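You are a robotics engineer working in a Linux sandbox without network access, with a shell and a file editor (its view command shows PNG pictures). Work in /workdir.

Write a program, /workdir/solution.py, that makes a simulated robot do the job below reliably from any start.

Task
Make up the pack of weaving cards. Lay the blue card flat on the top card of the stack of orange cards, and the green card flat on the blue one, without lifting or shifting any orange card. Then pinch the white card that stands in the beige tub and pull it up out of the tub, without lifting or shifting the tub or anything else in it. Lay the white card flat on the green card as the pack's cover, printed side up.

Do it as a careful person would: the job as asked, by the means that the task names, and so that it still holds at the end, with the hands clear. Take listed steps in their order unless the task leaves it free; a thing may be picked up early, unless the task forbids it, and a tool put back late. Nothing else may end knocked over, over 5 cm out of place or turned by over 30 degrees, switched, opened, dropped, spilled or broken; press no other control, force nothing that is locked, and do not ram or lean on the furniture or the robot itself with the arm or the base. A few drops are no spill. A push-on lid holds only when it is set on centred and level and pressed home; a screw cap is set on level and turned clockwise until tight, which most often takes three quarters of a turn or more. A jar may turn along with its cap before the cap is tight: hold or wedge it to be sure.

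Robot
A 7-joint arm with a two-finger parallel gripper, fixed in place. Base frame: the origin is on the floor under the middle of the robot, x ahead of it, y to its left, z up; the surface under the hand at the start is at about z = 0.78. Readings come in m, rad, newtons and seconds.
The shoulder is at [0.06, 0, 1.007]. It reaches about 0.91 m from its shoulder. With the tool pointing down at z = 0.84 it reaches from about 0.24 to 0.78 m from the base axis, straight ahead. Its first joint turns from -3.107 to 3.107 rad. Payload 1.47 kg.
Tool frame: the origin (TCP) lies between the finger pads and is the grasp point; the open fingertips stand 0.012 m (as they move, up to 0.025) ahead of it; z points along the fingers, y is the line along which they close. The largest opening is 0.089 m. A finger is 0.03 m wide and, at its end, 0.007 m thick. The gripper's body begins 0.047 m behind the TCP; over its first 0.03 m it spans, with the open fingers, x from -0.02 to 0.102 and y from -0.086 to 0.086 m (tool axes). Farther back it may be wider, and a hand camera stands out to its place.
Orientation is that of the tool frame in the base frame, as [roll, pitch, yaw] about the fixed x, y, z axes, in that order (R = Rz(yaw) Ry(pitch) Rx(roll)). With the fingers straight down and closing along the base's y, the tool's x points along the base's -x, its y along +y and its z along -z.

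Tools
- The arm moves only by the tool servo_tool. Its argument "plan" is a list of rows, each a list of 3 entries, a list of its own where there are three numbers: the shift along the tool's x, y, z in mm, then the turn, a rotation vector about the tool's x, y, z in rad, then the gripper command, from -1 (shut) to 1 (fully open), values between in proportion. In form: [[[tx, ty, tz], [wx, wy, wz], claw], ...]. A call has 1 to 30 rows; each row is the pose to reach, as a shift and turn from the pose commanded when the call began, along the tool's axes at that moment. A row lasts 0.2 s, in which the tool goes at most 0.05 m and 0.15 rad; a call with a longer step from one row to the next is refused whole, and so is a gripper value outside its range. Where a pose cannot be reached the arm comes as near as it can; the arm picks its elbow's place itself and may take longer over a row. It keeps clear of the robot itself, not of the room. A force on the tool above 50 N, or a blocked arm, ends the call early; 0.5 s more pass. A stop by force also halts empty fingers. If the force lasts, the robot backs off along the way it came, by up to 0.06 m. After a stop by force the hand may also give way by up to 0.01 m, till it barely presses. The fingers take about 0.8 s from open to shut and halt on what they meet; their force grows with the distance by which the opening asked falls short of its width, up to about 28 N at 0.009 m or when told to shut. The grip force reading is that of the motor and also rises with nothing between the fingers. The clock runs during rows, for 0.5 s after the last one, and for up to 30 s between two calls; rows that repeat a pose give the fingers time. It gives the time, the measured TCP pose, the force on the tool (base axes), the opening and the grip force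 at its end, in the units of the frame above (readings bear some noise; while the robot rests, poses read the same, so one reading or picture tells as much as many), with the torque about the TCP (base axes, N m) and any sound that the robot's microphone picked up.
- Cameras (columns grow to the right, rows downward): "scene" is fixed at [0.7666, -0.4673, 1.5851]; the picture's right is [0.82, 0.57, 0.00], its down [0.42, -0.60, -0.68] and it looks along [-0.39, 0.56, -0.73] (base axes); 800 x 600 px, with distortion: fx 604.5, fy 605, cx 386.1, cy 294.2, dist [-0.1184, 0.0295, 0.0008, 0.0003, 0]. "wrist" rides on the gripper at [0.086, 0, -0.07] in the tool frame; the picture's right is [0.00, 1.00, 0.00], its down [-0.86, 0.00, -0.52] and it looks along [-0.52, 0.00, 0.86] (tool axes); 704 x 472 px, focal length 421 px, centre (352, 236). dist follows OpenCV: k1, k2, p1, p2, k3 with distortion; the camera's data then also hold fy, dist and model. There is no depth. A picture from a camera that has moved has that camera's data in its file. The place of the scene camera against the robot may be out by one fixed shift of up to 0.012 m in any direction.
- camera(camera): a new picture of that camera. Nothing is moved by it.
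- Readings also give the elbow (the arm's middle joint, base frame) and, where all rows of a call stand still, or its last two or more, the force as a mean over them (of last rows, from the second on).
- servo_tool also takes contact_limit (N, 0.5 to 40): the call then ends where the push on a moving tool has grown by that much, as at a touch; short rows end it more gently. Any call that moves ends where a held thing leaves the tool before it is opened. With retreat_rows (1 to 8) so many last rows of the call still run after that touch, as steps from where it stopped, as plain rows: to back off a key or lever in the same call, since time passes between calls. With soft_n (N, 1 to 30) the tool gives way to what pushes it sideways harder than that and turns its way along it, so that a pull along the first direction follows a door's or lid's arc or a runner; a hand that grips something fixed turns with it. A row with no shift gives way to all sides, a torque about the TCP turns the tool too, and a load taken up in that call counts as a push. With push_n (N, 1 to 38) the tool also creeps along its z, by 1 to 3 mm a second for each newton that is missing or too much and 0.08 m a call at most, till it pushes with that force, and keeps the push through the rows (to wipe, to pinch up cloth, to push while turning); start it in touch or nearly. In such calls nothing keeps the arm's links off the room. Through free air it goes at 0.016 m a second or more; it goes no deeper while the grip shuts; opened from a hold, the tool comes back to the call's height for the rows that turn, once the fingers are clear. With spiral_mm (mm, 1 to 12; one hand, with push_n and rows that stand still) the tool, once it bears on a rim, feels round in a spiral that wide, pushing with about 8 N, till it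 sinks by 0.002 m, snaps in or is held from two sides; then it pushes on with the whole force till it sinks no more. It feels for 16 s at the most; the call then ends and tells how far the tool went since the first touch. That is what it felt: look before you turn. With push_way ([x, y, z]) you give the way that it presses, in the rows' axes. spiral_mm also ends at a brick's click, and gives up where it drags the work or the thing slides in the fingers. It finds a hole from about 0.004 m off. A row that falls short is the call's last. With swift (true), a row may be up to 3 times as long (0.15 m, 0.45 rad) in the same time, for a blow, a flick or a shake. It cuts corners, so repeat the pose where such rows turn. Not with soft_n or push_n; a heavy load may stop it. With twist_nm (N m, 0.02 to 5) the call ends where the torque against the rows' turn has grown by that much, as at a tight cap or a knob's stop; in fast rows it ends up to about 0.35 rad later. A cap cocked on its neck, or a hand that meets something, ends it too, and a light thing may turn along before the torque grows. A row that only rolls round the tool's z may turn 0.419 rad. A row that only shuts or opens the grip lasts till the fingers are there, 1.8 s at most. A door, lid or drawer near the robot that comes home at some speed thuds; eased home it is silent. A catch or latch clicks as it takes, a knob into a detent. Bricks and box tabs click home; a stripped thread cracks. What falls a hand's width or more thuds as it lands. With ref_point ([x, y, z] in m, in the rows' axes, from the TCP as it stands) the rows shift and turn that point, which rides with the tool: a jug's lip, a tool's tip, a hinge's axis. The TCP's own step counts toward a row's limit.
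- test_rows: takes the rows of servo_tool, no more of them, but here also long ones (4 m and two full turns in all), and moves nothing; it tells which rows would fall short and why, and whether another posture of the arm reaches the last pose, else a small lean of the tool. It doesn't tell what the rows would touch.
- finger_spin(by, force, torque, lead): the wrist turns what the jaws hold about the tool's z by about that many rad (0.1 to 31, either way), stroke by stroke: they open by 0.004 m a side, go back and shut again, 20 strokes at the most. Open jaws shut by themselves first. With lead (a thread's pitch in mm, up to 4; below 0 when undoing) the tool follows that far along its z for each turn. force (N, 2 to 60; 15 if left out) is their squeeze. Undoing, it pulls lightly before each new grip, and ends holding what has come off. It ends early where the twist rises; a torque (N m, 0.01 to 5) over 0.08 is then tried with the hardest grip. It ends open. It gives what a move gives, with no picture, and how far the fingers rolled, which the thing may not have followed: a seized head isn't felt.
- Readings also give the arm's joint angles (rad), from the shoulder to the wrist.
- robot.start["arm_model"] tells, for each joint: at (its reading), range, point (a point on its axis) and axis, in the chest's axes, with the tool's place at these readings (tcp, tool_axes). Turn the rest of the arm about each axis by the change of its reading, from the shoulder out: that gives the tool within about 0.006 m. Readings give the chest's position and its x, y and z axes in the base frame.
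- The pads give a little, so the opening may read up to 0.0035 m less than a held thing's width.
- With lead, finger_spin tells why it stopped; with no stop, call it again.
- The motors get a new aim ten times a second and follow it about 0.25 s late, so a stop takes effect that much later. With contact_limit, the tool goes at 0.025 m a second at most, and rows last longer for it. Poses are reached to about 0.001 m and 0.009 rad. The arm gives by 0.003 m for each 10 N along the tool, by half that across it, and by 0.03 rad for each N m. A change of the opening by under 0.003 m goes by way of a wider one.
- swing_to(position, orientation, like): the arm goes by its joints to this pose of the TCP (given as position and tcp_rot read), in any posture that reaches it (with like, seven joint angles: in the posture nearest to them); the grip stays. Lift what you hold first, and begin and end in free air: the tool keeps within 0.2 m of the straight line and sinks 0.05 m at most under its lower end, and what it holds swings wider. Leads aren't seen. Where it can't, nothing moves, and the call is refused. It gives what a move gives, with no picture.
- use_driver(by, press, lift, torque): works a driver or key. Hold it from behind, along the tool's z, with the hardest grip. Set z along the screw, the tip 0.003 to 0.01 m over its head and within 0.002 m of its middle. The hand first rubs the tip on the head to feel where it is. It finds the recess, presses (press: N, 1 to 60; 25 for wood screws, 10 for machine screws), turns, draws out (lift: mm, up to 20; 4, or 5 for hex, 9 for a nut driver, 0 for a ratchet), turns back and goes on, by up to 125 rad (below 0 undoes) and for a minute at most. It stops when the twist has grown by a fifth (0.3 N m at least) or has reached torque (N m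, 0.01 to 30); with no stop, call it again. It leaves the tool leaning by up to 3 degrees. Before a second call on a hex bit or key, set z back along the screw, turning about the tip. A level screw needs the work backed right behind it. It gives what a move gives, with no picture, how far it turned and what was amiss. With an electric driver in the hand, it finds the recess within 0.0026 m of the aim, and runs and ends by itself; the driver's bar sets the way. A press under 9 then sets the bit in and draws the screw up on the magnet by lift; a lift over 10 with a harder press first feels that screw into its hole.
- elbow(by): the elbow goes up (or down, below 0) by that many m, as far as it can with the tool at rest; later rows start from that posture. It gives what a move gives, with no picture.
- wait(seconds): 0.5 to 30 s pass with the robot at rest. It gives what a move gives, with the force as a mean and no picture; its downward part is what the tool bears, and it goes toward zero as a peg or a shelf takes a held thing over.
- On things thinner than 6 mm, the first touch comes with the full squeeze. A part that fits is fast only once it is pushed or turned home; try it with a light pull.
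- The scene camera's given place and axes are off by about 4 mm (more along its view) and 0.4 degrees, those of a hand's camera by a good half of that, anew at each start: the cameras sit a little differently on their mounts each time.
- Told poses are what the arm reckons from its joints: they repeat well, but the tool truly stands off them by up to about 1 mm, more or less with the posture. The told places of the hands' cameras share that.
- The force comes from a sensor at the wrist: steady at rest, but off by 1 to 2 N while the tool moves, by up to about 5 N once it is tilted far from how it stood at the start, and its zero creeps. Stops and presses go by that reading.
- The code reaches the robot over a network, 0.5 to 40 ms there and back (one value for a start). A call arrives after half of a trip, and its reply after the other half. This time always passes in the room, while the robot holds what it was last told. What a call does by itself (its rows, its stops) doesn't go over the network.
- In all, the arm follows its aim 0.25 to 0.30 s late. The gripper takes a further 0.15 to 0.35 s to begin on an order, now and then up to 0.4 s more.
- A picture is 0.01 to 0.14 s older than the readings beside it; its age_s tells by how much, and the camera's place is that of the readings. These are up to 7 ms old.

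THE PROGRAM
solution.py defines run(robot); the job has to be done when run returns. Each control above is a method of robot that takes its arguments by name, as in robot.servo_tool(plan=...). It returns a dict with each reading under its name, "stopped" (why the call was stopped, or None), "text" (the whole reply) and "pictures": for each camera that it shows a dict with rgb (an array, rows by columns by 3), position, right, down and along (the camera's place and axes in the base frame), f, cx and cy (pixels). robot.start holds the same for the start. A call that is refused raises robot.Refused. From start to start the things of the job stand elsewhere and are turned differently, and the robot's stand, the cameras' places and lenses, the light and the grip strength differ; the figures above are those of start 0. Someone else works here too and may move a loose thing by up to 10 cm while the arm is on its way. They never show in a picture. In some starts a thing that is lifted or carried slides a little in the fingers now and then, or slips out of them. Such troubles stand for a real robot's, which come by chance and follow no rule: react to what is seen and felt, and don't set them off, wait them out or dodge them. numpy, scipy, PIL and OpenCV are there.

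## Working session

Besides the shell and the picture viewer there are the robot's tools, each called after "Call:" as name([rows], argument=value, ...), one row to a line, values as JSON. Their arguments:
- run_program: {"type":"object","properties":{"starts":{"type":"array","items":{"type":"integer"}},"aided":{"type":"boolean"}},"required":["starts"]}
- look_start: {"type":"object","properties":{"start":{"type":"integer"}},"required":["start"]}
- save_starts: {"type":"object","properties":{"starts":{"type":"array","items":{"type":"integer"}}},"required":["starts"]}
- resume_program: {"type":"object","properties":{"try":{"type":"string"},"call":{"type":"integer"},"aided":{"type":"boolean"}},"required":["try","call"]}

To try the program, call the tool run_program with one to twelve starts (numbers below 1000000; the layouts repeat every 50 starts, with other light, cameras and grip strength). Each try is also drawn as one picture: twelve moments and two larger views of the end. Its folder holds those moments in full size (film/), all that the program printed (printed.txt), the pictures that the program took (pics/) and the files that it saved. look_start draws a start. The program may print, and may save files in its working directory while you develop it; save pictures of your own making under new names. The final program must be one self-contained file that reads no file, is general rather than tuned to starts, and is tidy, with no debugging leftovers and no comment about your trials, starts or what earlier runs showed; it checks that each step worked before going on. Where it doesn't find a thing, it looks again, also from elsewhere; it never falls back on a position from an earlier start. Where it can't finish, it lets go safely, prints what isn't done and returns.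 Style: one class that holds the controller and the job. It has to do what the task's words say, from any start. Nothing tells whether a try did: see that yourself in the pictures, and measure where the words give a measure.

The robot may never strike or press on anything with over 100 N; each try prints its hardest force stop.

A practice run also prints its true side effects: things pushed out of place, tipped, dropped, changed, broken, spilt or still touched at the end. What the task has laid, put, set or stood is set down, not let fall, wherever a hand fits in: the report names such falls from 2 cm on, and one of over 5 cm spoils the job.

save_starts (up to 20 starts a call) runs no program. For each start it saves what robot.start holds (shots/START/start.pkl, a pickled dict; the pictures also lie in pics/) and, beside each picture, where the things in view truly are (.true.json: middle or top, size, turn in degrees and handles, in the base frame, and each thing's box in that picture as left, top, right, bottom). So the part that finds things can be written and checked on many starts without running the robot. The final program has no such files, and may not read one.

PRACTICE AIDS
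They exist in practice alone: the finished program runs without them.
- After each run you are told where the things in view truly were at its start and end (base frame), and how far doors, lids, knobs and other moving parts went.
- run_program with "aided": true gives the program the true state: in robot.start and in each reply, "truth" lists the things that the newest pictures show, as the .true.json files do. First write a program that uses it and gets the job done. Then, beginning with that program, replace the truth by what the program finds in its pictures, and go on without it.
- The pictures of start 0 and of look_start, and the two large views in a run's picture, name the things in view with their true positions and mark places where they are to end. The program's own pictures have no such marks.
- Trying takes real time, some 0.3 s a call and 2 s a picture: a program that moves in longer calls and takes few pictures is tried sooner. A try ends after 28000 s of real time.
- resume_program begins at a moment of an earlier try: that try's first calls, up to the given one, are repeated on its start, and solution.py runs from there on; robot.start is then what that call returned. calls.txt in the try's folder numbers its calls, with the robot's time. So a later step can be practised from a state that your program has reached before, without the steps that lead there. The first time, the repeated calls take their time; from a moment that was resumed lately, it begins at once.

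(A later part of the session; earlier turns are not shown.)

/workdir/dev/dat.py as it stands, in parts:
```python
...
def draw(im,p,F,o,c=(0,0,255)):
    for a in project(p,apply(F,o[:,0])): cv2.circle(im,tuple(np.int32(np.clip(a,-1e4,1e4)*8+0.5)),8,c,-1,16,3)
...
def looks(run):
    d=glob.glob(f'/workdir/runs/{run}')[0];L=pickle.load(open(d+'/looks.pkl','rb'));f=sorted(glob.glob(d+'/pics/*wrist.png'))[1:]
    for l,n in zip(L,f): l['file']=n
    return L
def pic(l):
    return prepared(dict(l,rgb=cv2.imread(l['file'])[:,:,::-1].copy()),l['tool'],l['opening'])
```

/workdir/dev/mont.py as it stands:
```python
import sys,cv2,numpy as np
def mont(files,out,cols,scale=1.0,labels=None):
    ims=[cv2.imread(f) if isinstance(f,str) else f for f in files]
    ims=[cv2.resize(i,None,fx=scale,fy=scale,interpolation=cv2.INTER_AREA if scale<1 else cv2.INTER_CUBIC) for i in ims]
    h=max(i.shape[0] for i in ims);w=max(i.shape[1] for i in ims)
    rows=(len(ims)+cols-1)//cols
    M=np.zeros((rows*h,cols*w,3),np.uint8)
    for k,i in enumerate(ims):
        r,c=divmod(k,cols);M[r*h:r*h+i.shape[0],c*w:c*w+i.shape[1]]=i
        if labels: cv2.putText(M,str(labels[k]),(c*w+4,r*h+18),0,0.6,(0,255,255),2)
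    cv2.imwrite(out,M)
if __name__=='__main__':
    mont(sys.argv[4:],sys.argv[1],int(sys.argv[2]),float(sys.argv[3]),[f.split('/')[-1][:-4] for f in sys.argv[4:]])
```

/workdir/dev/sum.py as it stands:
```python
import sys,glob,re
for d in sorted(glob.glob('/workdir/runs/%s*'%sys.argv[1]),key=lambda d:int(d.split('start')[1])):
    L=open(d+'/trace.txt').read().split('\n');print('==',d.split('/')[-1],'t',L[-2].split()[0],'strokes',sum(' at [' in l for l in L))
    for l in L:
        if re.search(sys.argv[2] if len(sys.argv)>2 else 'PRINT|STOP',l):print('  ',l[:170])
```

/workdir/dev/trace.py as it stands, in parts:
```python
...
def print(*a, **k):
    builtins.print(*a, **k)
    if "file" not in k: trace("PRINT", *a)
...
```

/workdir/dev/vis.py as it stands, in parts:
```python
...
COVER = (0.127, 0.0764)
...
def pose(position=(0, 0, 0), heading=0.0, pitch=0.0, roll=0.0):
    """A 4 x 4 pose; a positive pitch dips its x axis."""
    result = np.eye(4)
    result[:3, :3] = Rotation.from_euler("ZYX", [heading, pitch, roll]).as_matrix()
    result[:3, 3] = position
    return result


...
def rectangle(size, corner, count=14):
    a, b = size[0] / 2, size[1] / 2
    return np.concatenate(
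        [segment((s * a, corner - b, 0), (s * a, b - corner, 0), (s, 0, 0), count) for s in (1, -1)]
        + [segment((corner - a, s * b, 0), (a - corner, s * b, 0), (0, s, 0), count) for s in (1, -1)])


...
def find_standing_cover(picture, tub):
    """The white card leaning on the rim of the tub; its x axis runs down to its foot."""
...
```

```bash
cd /workdir && python3 dev/sum.py 018 'PRINT|STOP|down|laid|white|cover'; for s in 1 9 14 17; do echo == $s; tail -14 runs/018_start$s/trace.txt | cut -c1-170; done
```

```text
== 018_start1 t 320 strokes 14
   143 down False [ 0.378 -0.632 -0.242] [ 0.6 -0.2  0. ] [0.319, 0.775, 0.098, 1.52, -0.449, 0.456, 0.625]
   148 laid [-0.453 -0.719  1.303] 0.011512703090871828
   276 down False [ 0.034 -1.139  0.301] [ 0.2 -0.5 -0.2] [0.096, 0.808, 0.386, 1.517, -0.853, 0.517, 0.866]
   281 laid [-1.257  3.827 -7.832] -0.21790910783636364
   285 cover [0.475 0.259 0.846] [-166.742   58.018] q 0.88 True
   292 cover close [ 0.673  0.016 -0.244] q 0.95
   312 down False [-0.06  -0.407 -0.019] [ 0.9 -0.2 -0.3] [1.117, 0.953, -0.864, 1.976, -0.347, -0.426, 1.059]
   320 white on pack q 1.00 True
   320 laid [0.073 0.305 1.404] -0.014126497504981402
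== 018_start9 t 338 strokes 16
   95 STOP in row 16: the held thing left the tool; the commanded [0.4662, 0.3241, 0.8509] [0.3, -1.2, 0.0] [1.051, 0.223, -0.349, 2.203, -0.106, 0.539, 0.684] []
   95 PRINT blue card: the card has left the fingers
   167 STOP in row 15: the held thing left the tool; the commanded [0.4601, 0.3321, 0.8491] [1.1, -2.0, -0.1] [0.866, 0.22, -0.14, 2.199, -0.22, 0.545, 0.794] []
   167 PRINT blue card: the card has left the fingers
   235 down False [-0.049 -0.088  0.379] [-0.3 -0.5 -0.3] [0.663, 0.806, -0.246, 1.571, -0.243, 0.229, 0.644]
   240 laid [ 0.05  -0.259 -0.355] -0.10829890614682863
   289 down False [ 0.847 -0.633 -0.677] [-0.4 -0.4 -0.3] [0.386, 0.836, 0.106, 1.415, -0.483, 0.487, 0.695]
   294 laid [ 0.446 -0.344  1.48 ] -0.08268556941165248
   300 cover [ 0.509 -0.062  0.846] [-59.867  59.703] q 1.00 True
   305 cover close [-0.452 -0.827 -0.573] q 1.00
   325 down False [ 0.454 -0.132 -0.472] [-0.6 -0.7 -0.4] [0.389, 0.976, 0.487, 1.539, 1.206, -0.759, -1.096]
   331 STOP  [0.6905, 0.317, 0.913] [-0.6, -0.5, -0.2] [0.426, 1.204, 0.855, 0.49, 1.932, -1.114, -2.375] ['out of reach, approached as far as the arm can: row 5 (row 5: the
   332 STOP  [0.6891, 0.3153, 0.9211] [-0.5, -0.3, -0.3] [0.403, 1.213, 0.997, 0.499, 1.801, -1.161, -2.367] ['out of reach, approached as far as the arm can: row 1 (row 1: 
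   338 white on pack q 0.68 True
   338 laid [ -1.392  -2.639 -15.07 ] 0.035254622632009805
== 018_start10 t 211 strokes 9
   108 down False [ 0.306 -0.     0.347] [0.4 0.  0.4] [0.279, 0.635, 0.14, 1.773, -0.611, 0.325, 0.81]
   114 laid [-0.772 -0.436 -0.456] 0.1758396631045316
   177 down False [-0.264 -1.134 -0.351] [ 0.5 -0.2  0.2] [0.0, 0.695, 0.475, 1.74, -1.016, 0.454, 1.045]
   182 laid [-1.058 -1.305 -0.247] -0.03696283518686139
   186 cover [0.399 0.119 0.846] [30.828 59.311] q 1.00 True
   190 cover close [-1.1    0.943 -0.266] q 1.00
   205 down False [-0.096 -0.57   0.356] [0.9 0.  0.5] [-0.311, 0.763, 0.834, 1.93, -1.979, 0.586, 1.813]
   211 white on pack q 1.00 True
   211 laid [ 0.412 -0.531  0.074] 0.02153767918144285
== 018_start11 t 235 strokes 10
   121 down False [-0.356  0.627  0.402] [-0.2 -0.8  0.5] [0.428, 0.632, -0.021, 1.784, -0.442, 0.291, 0.696]
   126 laid [-0.553  0.539  0.275] -0.3120113428485979
   193 down False [-1.001 -0.219 -0.076] [ 0.1 -0.5  0.1] [0.332, 0.632, 0.086, 1.773, -0.543, 0.328, 0.761]
   198 laid [-0.601 -0.052  0.845] -0.37715509652148793
   202 cover [ 0.378 -0.114  0.846] [58.809 59.636] q 1.00 True
   207 cover close [-1.17   0.086 -0.8  ] q 1.00
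   228 down False [-0.596 -0.906 -1.474] [-0.3 -1.3 -1.3] [0.789, 0.651, -0.513, 1.841, -1.662, -0.072, 2.059]
   235 white on pack q 1.00 True
   235 laid [ 0.386 -1.161  0.521] -0.31240364197477644
== 018_start12 t 217 strokes 10
   117 down False [ 0.045 -0.409 -0.243] [ 0.5  0.6 -0.2] [0.332, 0.848, 0.173, 1.414, -0.595, 0.483, 0.771]
   123 laid [-0.797 -0.288  0.142] 0.11386472291550453
   180 down False [-0.172 -0.532  0.263] [ 0.6  0.7 -0.3] [0.11, 0.911, 0.511, 1.37, -0.915, 0.644, 0.901]
   186 laid [-0.036 -0.248  1.325] -0.38885798852327585
   189 cover [0.4   0.093 0.846] [-28.426  59.845] q 1.00 True
   193 cover close [-0.922 -0.565 -1.47 ] q 1.00
   211 down False [0.236 0.301 0.189] [0.9 0.7 0. ] [-2.192, -0.834, 2.583, 1.798, -0.201, -0.084, 0.789]
   217 white on pack q 1.00 True
   217 laid [0.66  1.558 1.258] -0.22728481345499188
== 018_start14 t 350 strokes 16
   89 STOP in row 20: the held thing left the tool; the commanded [0.5903, 0.2031, 0.8487] [-0.8, -1.0, 0.0] [-0.253, 0.396, 0.653, 2.077, -0.637, 0.522, 0.731] []
   89 PRINT blue card: the card has left the fingers
   181 down False [ 0.095 -0.716 -0.197] [-0.3  0.1  0.3] [-0.028, 0.768, 0.417, 1.607, -0.82, 0.456, 0.787]
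   186 laid [-0.118 -0.954 -1.105] -0.03420304977143314
   307 down False [-0.398  1.641  0.764] [-0.6  0.   0.2] [-0.005, 0.742, 0.374, 1.655, -0.916, 0.375, 0.89]
   312 laid [-1.215  1.446 -0.155] -0.344593150905333
   316 cover [ 0.631 -0.108  0.846] [-119.711   59.739] q 1.00 True
   322 cover close [-1.407  0.805 -1.178] q 0.95
   344 down False [-0.355  0.538  0.138] [-1.1 -0.3  0.9] [0.658, 0.707, -0.227, 1.957, 0.578, -0.262, -0.194]
   350 white on pack q 0.64 True
   350 laid [ -3.138  -1.519 -11.1  ] 0.5910233943622427
== 018_start15 t 261 strokes 10
   89 down False [-0.668  0.284 -1.13 ] [ 0.2 -0.7  0.4] [0.648, 0.761, -0.36, 1.646, 0.304, 0.323, 0.059]
   95 laid [-0.574 -1.043  0.532] 0.3205043280935669
   221 down False [ 0.542 -0.117 -0.173] [-0.1 -0.4  0. ] [0.895, 0.869, -0.679, 1.593, 0.77, 0.461, -0.22]
   226 laid [ 0.515 -0.631  2.308] 0.031036905743933117
   229 cover [0.453 0.194 0.847] [91.213 59.382] q 0.96 True
   235 cover close [-0.275  0.46  -1.365] q 1.00
   253 down False [2.126 0.12  0.16 ] [ 0.3 -0.8  0.1] [0.574, 0.723, -0.414, 1.679, -1.826, -0.103, 2.124]
   261 white on pack q 1.00 True
   261 laid [ 2.529 -0.617  0.616] -0.19754366913031507
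== 018_start16 t 229 strokes 7
   80 down False [1.069 0.148 0.134] [-0.1  0.1  0. ] [0.419, 0.759, -0.031, 1.576, -0.307, 0.349, 0.546]
   87 laid [-0.241  0.156 -1.129] -0.016995238270083046
   172 down False [ 0.651 -1.496  0.216] [-0.1  0.2  0. ] [0.346, 0.759, 0.052, 1.569, -0.424, 0.367, 0.621]
   178 laid [ 0.371 -1.863 -1.078] 0.5188737517219004
   197 cover [0.356 0.121 0.846] [-73.591  59.871] q 1.00 True
   202 cover close [-0.998 -0.609 -1.413] q 1.00
   222 down False [-0.054 -0.234 -0.523] [-0.6  0.2  0.5] [-2.314, -0.768, 2.574, 1.834, -0.773, -0.126, 1.213]
   229 white on pack q 1.00 True
   229 laid [ 1.107 -0.045  1.594] 0.07330837539852521
== 018_start17 t 317 strokes 12
   128 down False [-0.118 -0.533 -0.174] [-0.7 -0.2 -0.1] [0.157, 0.723, 0.185, 1.635, -0.531, 0.377, 0.609]
   134 laid [-0.379 -0.379  0.699] -0.279406641408901
   172 STOP in row 13: the force on the tool passed its limit at 5 [0.3874, 0.1787, 0.806] [-1.4, 0.0, 2.0] [0.265, -0.016, 0.236, 2.595, 0.002, 0.559, -0.002] []
   227 STOP in row 5: the arm was blocked (arm near the robot's bo [0.2542, 0.3121, 0.798] [-0.4, -0.4, 0.3] [-0.253, -0.529, 1.58, 2.779, -0.522, 0.239, 1.869] []
   227 PRINT green card: the fingers have met the table
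   254 down False [-0.024 -0.439  0.21 ] [-0.7  0.  -0.1] [0.176, 0.714, 0.154, 1.658, -0.511, 0.332, 0.606]
   261 laid [-0.572 -0.109  0.22 ] 0.26203845960089067
   266 cover [ 0.366 -0.059  0.845] [-164.61    66.189] q 1.00 False
   272 cover close [ 3.947  1.119 -9.548] q 0.92
   272 PRINT white card: the white card has moved
   280 cover [ 0.36  -0.056  0.851] [-165.223   59.754] q 1.00 True
   286 cover close [-1.145 -0.648  1.721] q 0.82
   310 down False [0.206 0.406 0.148] [-0.6 -0.5 -0.2] [0.223, 0.812, 0.414, 1.642, 1.475, -0.485, -1.382]
   317 white on pack q 1.00 True
   317 laid [10.123  1.626  1.135] 0.1759768398160235
== 018_start18 t 250 strokes 10
   104 down False [-0.183  0.276 -0.236] [-0.1  0.3  0.5] [0.536, 0.726, -0.236, 1.648, 0.106, 0.353, 0.178]
   109 laid [-0.45   0.2    0.551] 0.44545963902677316
   209 down False [-0.811  1.076 -0.293] [0.1 0.4 0.7] [0.349, 0.705, -0.03, 1.663, -0.272, 0.323, 0.445]
   214 laid [-1.123  0.325  0.163] 0.47815371346962915
   219 cover [ 0.398 -0.197  0.846] [-11.85   59.439] q 1.00 True
   224 cover close [-0.401 -0.368 -0.823] q 1.00
   244 down False [ 0.483 -0.291 -0.213] [0.  0.6 0.6] [2.562, -1.075, -2.009, 1.834, -2.002, 0.799, 1.424]
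   250 white on pack q 1.00 True
   250 laid [0.842 0.254 1.282] -0.164776388088497
== 1
275 dip 11.5
276 down False [ 0.034 -1.139  0.301] [ 0.2 -0.5 -0.2] [0.096, 0.808, 0.386, 1.517, -0.853, 0.517, 0.866]
281 laid [-1.257  3.827 -7.832] -0.21790910783636364
285 cover [0.475 0.259 0.846] [-166.742   58.018] q 0.88 True
292 cover close [ 0.673  0.016 -0.244] q 0.95
296 pinch 0.0760 of 0.0764 [ 0.7 -0.4  0.3]
300 hold [ 0.052  0.041 -2.795] [-0.381 -6.194 -0.382] q 0.53 w 0.0760
310 hold [ 7.087 -0.52  -9.239] [-1.938  5.398 -0.583] q 0.60 w 0.0760
310 dip 1.5
310 hold [ 6.965 -0.767 -8.825] [ 0.485  8.546 -0.648] q 1.00 w 0.0760
310 dip 1.5
312 down False [-0.06  -0.407 -0.019] [ 0.9 -0.2 -0.3] [1.117, 0.953, -0.864, 1.976, -0.347, -0.426, 1.059]
320 white on pack q 1.00 True
320 laid [0.073 0.305 1.404] -0.014126497504981402
== 9
294 laid [ 0.446 -0.344  1.48 ] -0.08268556941165248
300 cover [ 0.509 -0.062  0.846] [-59.867  59.703] q 1.00 True
305 cover close [-0.452 -0.827 -0.573] q 1.00
309 pinch 0.0760 of 0.0764 [0.8 0.  0.5]
313 hold [-0.307  0.342 -0.646] [-0.569 -0.463  0.711] q 0.47 w 0.0760
323 hold [ 7.8   -0.532 -8.083] [-1.566  5.687 -3.236] q 0.56 w 0.0760
323 dip 1.5
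324 hold [ 8.289  1.495 -8.923] [1.421 9.58  0.206] q 0.77 w 0.0760
324 dip 3.0
325 down False [ 0.454 -0.132 -0.472] [-0.6 -0.7 -0.4] [0.389, 0.976, 0.487, 1.539, 1.206, -0.759, -1.096]
331 STOP  [0.6905, 0.317, 0.913] [-0.6, -0.5, -0.2] [0.426, 1.204, 0.855, 0.49, 1.932, -1.114, -2.375] ['out of reach, approached as far as the arm can: row 5 (row 5: the
332 STOP  [0.6891, 0.3153, 0.9211] [-0.5, -0.3, -0.3] [0.403, 1.213, 0.997, 0.499, 1.801, -1.161, -2.367] ['out of reach, approached as far as the arm can: row 1 (row 1: 
338 white on pack q 0.68 True
338 laid [ -1.392  -2.639 -15.07 ] 0.035254622632009805
== 14
305 dip 11.0
307 down False [-0.398  1.641  0.764] [-0.6  0.   0.2] [-0.005, 0.742, 0.374, 1.655, -0.916, 0.375, 0.89]
312 laid [-1.215  1.446 -0.155] -0.344593150905333
316 cover [ 0.631 -0.108  0.846] [-119.711   59.739] q 1.00 True
322 cover close [-1.407  0.805 -1.178] q 0.95
327 pinch 0.0759 of 0.0764 [-0.4  0.  -0.1]
330 hold [ 2.819  0.795 -4.672] [-0.168 -3.774  0.367] q 0.46 w 0.0759
341 hold [-0.65   0.511 -1.739] [-0.901 -3.171  0.037] q 0.39 w 0.0759
341 dip 1.0
342 hold [-3.144 -0.363 -7.486] [0.91  8.394 1.386] q 0.52 w 0.0759
342 dip 1.0
344 down False [-0.355  0.538  0.138] [-1.1 -0.3  0.9] [0.658, 0.707, -0.227, 1.957, 0.578, -0.262, -0.194]
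350 white on pack q 0.64 True
350 laid [ -3.138  -1.519 -11.1  ] 0.5910233943622427
== 17
266 cover [ 0.366 -0.059  0.845] [-164.61    66.189] q 1.00 False
272 cover close [ 3.947  1.119 -9.548] q 0.92
272 PRINT white card: the white card has moved
280 cover [ 0.36  -0.056  0.851] [-165.223   59.754] q 1.00 True
286 cover close [-1.145 -0.648  1.721] q 0.82
292 pinch 0.0759 of 0.0764 [-0.5 -0.4 -0.3]
295 hold [ 0.443  0.241 -0.132] [-1.318 -0.053 -0.045] q 0.57 w 0.0759
308 hold [2.771 0.178 0.648] [ 0.584 -0.084  0.002] q 0.52 w 0.0759
308 dip 2.0
309 hold [2.126 0.043 0.243] [-0.197  0.081 -0.019] q 0.52 w 0.0759
309 dip 2.0
310 down False [0.206 0.406 0.148] [-0.6 -0.5 -0.2] [0.223, 0.812, 0.414, 1.642, 1.475, -0.485, -1.382]
317 white on pack q 1.00 True
317 laid [10.123  1.626  1.135] 0.1759768398160235
```

```bash
cd /workdir/dev && cat > t_hw.py <<'E'
from dat import *
ims=[]
for s in (1,9,14,17):
    L=looks(f'018_start{s}')
    H=[l for l in L if l['held'] is not None and l['held'][1][0]>0.1]
    for l in H[:3]:
        p=pic(l);im=cv2.imread(l['file']);draw(im,p,l['tool']@l['held'][0],rectangle(COVER,0.003));cv2.putText(im,f"{s} t{l['t']:.0f}",(10,30),0,1,(0,255,255),2)
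        ims.append(cv2.resize(im,None,fx=0.7,fy=0.7))
cv2.imwrite('a.png',np.vstack([np.hstack(ims[i:i+3]) for i in range(0,12,3)]))
E
python3 t_hw.py
```

```text
(no output)
```

View /workdir/dev/a.png

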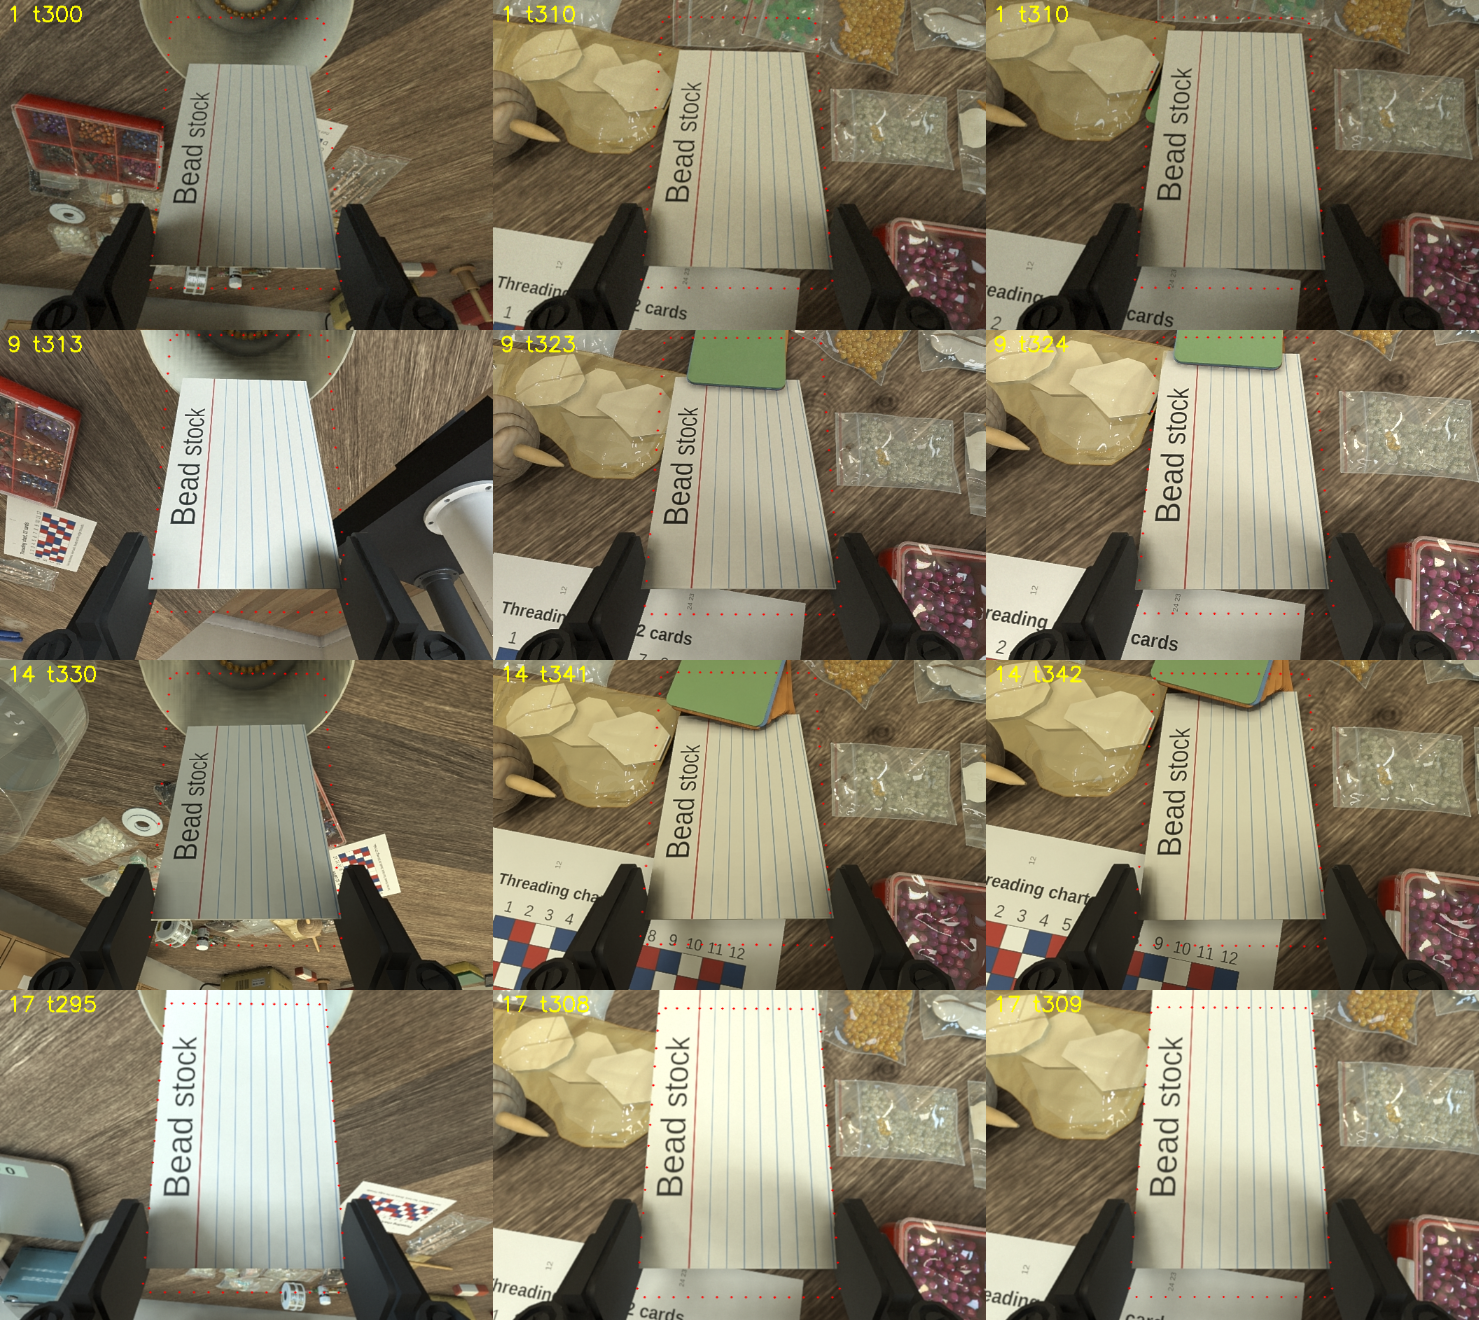

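```bash
cd /workdir && python3 dev/sum.py 018_start14 'blue|hold|pinch' | head -30;  python3 dev/sum.py 018_start9 'blue|hold|pinch' | head -40; python3 dev/sum.py 018 'hold' | awk '{print}' | grep -E '==|\[ ?-?[2-9]\.|\[ *-?[0-9.]+ +-?[0-9.]+ +-?[2-9]\.' | head -60
```

```text
== 018_start14 t 350 strokes 16
   25 blue at [0.412 0.369 0.781] inset 142.0 skew -4.2 berth [0.31 0.37] table 0.7800
   52 blue at [0.31  0.365 0.781] inset 39.0 skew -0.2 berth [0.31 0.37] table 0.7801
   63 blue at [0.282 0.363 0.781] inset 10.9 skew 0.5 berth [0.31 0.37] table 0.7801
   71 blue at [0.279 0.363 0.781] inset 7.7 skew 0.2 berth [0.31 0.37] table 0.7801
   78 before pinch [-0.14  -0.345  0.   ] q 1.00
   82 pinch 0.0607 of 0.0612 [-0.7 -0.5  3. ]
   84 hold [ 0.658 -1.759 -1.231] [0.069 1.656 0.021] q 1.00 w 0.0607
   89 PRINT blue card: the card has left the fingers
   103 blue at [0.504 0.208 0.781] inset 232.6 skew -7.9 berth [0.31 0.37] table 0.7801
   120 blue at [0.428 0.277 0.781] inset 157.2 skew -1.4 berth [0.31 0.37] table 0.7801
   137 blue at [0.343 0.339 0.781] inset 72.5 skew 0.4 berth [0.31 0.37] table 0.7801
   152 blue at [0.287 0.364 0.781] inset 15.1 skew 0.5 berth [0.31 0.37] table 0.7801
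   160 blue at [0.279 0.365 0.781] inset 8.3 skew 0.1 berth [0.31 0.37] table 0.7801
   166 before pinch [-0.656 -0.193  0.   ] q 1.00
   171 pinch 0.0607 of 0.0612 [-0.3 -0.2  0.1]
   173 hold [ 0.038 -1.083  0.617] [-0.215 -0.802  0.232] q 1.00 w 0.0607
   178 hold [-0.026  0.019  0.022] [-0.006  0.281 -0.1  ] q 0.95 w 0.0607
   180 hold [ 0.198  0.029 -0.213] [-0.069 -0.318  0.072] q 1.00 w 0.0607
   292 before pinch [ 0.032 -0.364  0.   ] q 1.00
   296 pinch 0.0607 of 0.0612 [-0.6 -0.1  0.2]
   299 hold [ 0.936 -1.899  0.835] [0.025 0.822 0.307] q 1.00 w 0.0607
   304 hold [ 0.101 -0.235 -1.615] [-0.034  2.415 -0.497] q 0.98 w 0.0607
   305 hold [ 0.29  -0.159  0.067] [ 0.094 -0.335  0.07 ] q 1.00 w 0.0607
   327 pinch 0.0759 of 0.0764 [-0.4  0.  -0.1]
   330 hold [ 2.819  0.795 -4.672] [-0.168 -3.774  0.367] q 0.46 w 0.0759
   341 hold [-0.65   0.511 -1.739] [-0.901 -3.171  0.037] q 0.39 w 0.0759
   342 hold [-3.144 -0.363 -7.486] [0.91  8.394 1.386] q 0.52 w 0.0759
== 018_start9 t 338 strokes 16
   24 blue at [0.458 0.487 0.781] inset 186.8 skew -8.2 berth [0.31 0.49] table 0.7800
   50 blue at [0.354 0.48  0.782] inset 82.5 skew 1.2 berth [0.31 0.49] table 0.7812
   65 blue at [0.291 0.485 0.782] inset 20.9 skew 1.6 berth [0.31 0.49] table 0.7812
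   74 blue at [0.28  0.485 0.782] inset 9.8 skew 0.6 berth [0.31 0.49] table 0.7812
   84 before pinch [ 0.818 -0.796  0.   ] q 1.00
   88 pinch 0.0581 of 0.0584 [ 0.  -1.2  2.4]
   91 hold [-0.226  0.048 -0.832] [ 0.144 -2.702 -0.099] q 1.00 w 0.0581
   95 PRINT blue card: the card has left the fingers
   100 blue at [0.401 0.397 0.782] inset 130.0 skew -9.4 berth [0.31 0.49] table 0.7812
   117 blue at [0.357 0.467 0.782] inset 86.8 skew -0.0 berth [0.31 0.49] table 0.7812
   133 blue at [0.286 0.485 0.782] inset 17.6 skew 0.9 berth [0.31 0.49] table 0.7812
   142 blue at [0.275 0.487 0.782] inset 4.3 skew 0.2 berth [0.31 0.49] table 0.7812
   150 blue at [0.277 0.488 0.782] inset 6.7 skew 0.3 berth [0.31 0.49] table 0.7812
   156 before pinch [ 0.494 -1.391  0.   ] q 0.75
   160 pinch 0.0581 of 0.0584 [-0.7 -0.7 -0.1]
   163 hold [ 0.415 -0.196 -0.451] [ 0.18  -2.627  0.021] q 1.00 w 0.0581
   167 PRINT blue card: the card has left the fingers
   172 blue at [0.393 0.406 0.782] inset 122.4 skew -7.6 berth [0.31 0.49] table 0.7812
   189 blue at [0.354 0.474 0.782] inset 83.5 skew 0.7 berth [0.31 0.49] table 0.7812
   204 blue at [0.285 0.487 0.782] inset 13.3 skew 1.4 berth [0.31 0.49] table 0.7812
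   213 blue at [0.28  0.488 0.782] inset 9.2 skew 0.1 berth [0.31 0.49] table 0.7812
   219 before pinch [ 0.133 -1.366  0.   ] q 0.82
   224 pinch 0.0581 of 0.0584 [-0.8 -0.7 -0.1]
   227 hold [-0.34  -0.42  -0.853] [ 0.011 -2.135  0.113] q 1.00 w 0.0581
   232 hold [ 0.944 -0.167 -2.922] [ 0.038  5.57  -0.104] q 1.00 w 0.0581
   233 hold [-0.322 -0.153 -0.059] [-0.14   0.622 -0.039] q 1.00 w 0.0581
   273 before pinch [ 0.058 -0.394  0.   ] q 1.00
   278 pinch 0.0581 of 0.0584 [-0.4 -0.8 -0.2]
   281 hold [ 0.482  0.569 -0.314] [ 0.199 -3.957 -0.4  ] q 1.00 w 0.0581
   286 hold [-0.636  0.104 -0.726] [-0.283  0.05   0.026] q 1.00 w 0.0581
   287 hold [ 0.148 -0.362  0.236] [ 0.074  0.222 -0.087] q 0.98 w 0.0581
   309 pinch 0.0760 of 0.0764 [0.8 0.  0.5]
   313 hold [-0.307  0.342 -0.646] [-0.569 -0.463  0.711] q 0.47 w 0.0760
   323 hold [ 7.8   -0.532 -8.083] [-1.566  5.687 -3.236] q 0.56 w 0.0760
   324 hold [ 8.289  1.495 -8.923] [1.421 9.58  0.206] q 0.77 w 0.0760
== 018_start1 t 320 strokes 14
   300 hold [ 0.052  0.041 -2.795] [-0.381 -6.194 -0.382] q 0.53 w 0.0760
   310 hold [ 7.087 -0.52  -9.239] [-1.938  5.398 -0.583] q 0.60 w 0.0760
   310 hold [ 6.965 -0.767 -8.825] [ 0.485  8.546 -0.648] q 1.00 w 0.0760
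== 018_start9 t 338 strokes 16
   232 hold [ 0.944 -0.167 -2.922] [ 0.038  5.57  -0.104] q 1.00 w 0.0581
   323 hold [ 7.8   -0.532 -8.083] [-1.566  5.687 -3.236] q 0.56 w 0.0760
   324 hold [ 8.289  1.495 -8.923] [1.421 9.58  0.206] q 0.77 w 0.0760
== 018_start10 t 211 strokes 9
== 018_start11 t 235 strokes 10
== 018_start12 t 217 strokes 10
== 018_start14 t 350 strokes 16
   330 hold [ 2.819  0.795 -4.672] [-0.168 -3.774  0.367] q 0.46 w 0.0759
   342 hold [-3.144 -0.363 -7.486] [0.91  8.394 1.386] q 0.52 w 0.0759
== 018_start15 t 261 strokes 10
== 018_start16 t 229 strokes 7
== 018_start17 t 317 strokes 12
   308 hold [2.771 0.178 0.648] [ 0.584 -0.084  0.002] q 0.52 w 0.0759
   309 hold [2.126 0.043 0.243] [-0.197  0.081 -0.019] q 0.52 w 0.0759
== 018_start18 t 250 strokes 10
   232 hold [1.123 0.232 1.204] [ 2.747 -1.806 -0.721] q 0.98 w 0.0762
```

View /workdir/runs/018_start14/film.png

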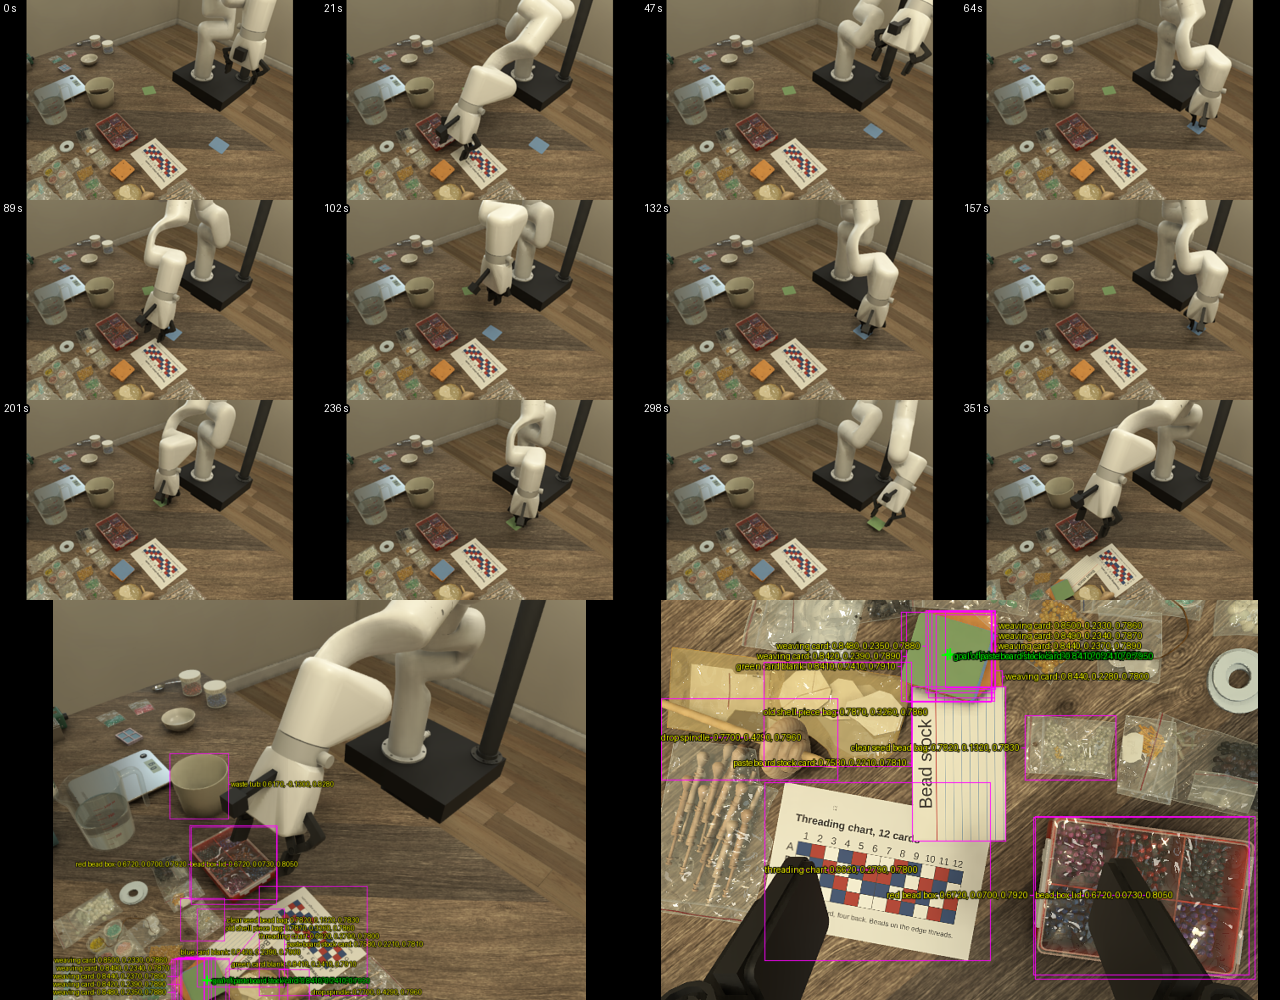

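```bash
cd /workdir/dev && cat > t_c.py <<'E'
from dat import *
L=looks('018_start17');ims=[]
for l in L:
    if 262<l['t']<290 :
        p=pic(l);im=cv2.imread(l['file'])
        draw(im,p,pose((0.356,-0.057,0.845),np.radians(-165),np.radians(60)),rectangle(COVER,0.003),(0,255,0))
        if l['tool'][2,3]>1.0:
            c,q=find_standing_cover(p,l['tub']);draw(im,p,c,rectangle(COVER,0.003));print(c[:3,3],q)
        cv2.putText(im,f"t{l['t']:.0f}",(10,30),0,1,(0,255,255),2);ims.append(im)
print(len(ims))
cv2.imwrite('a.png',np.vstack([np.hstack(ims[0:2]),np.hstack(ims[-2:])]))
E
python3 t_c.py
```

```text
[ 0.36 -0.06  0.85] 1.0
[ 0.36 -0.06  0.85] 1.0
5
```

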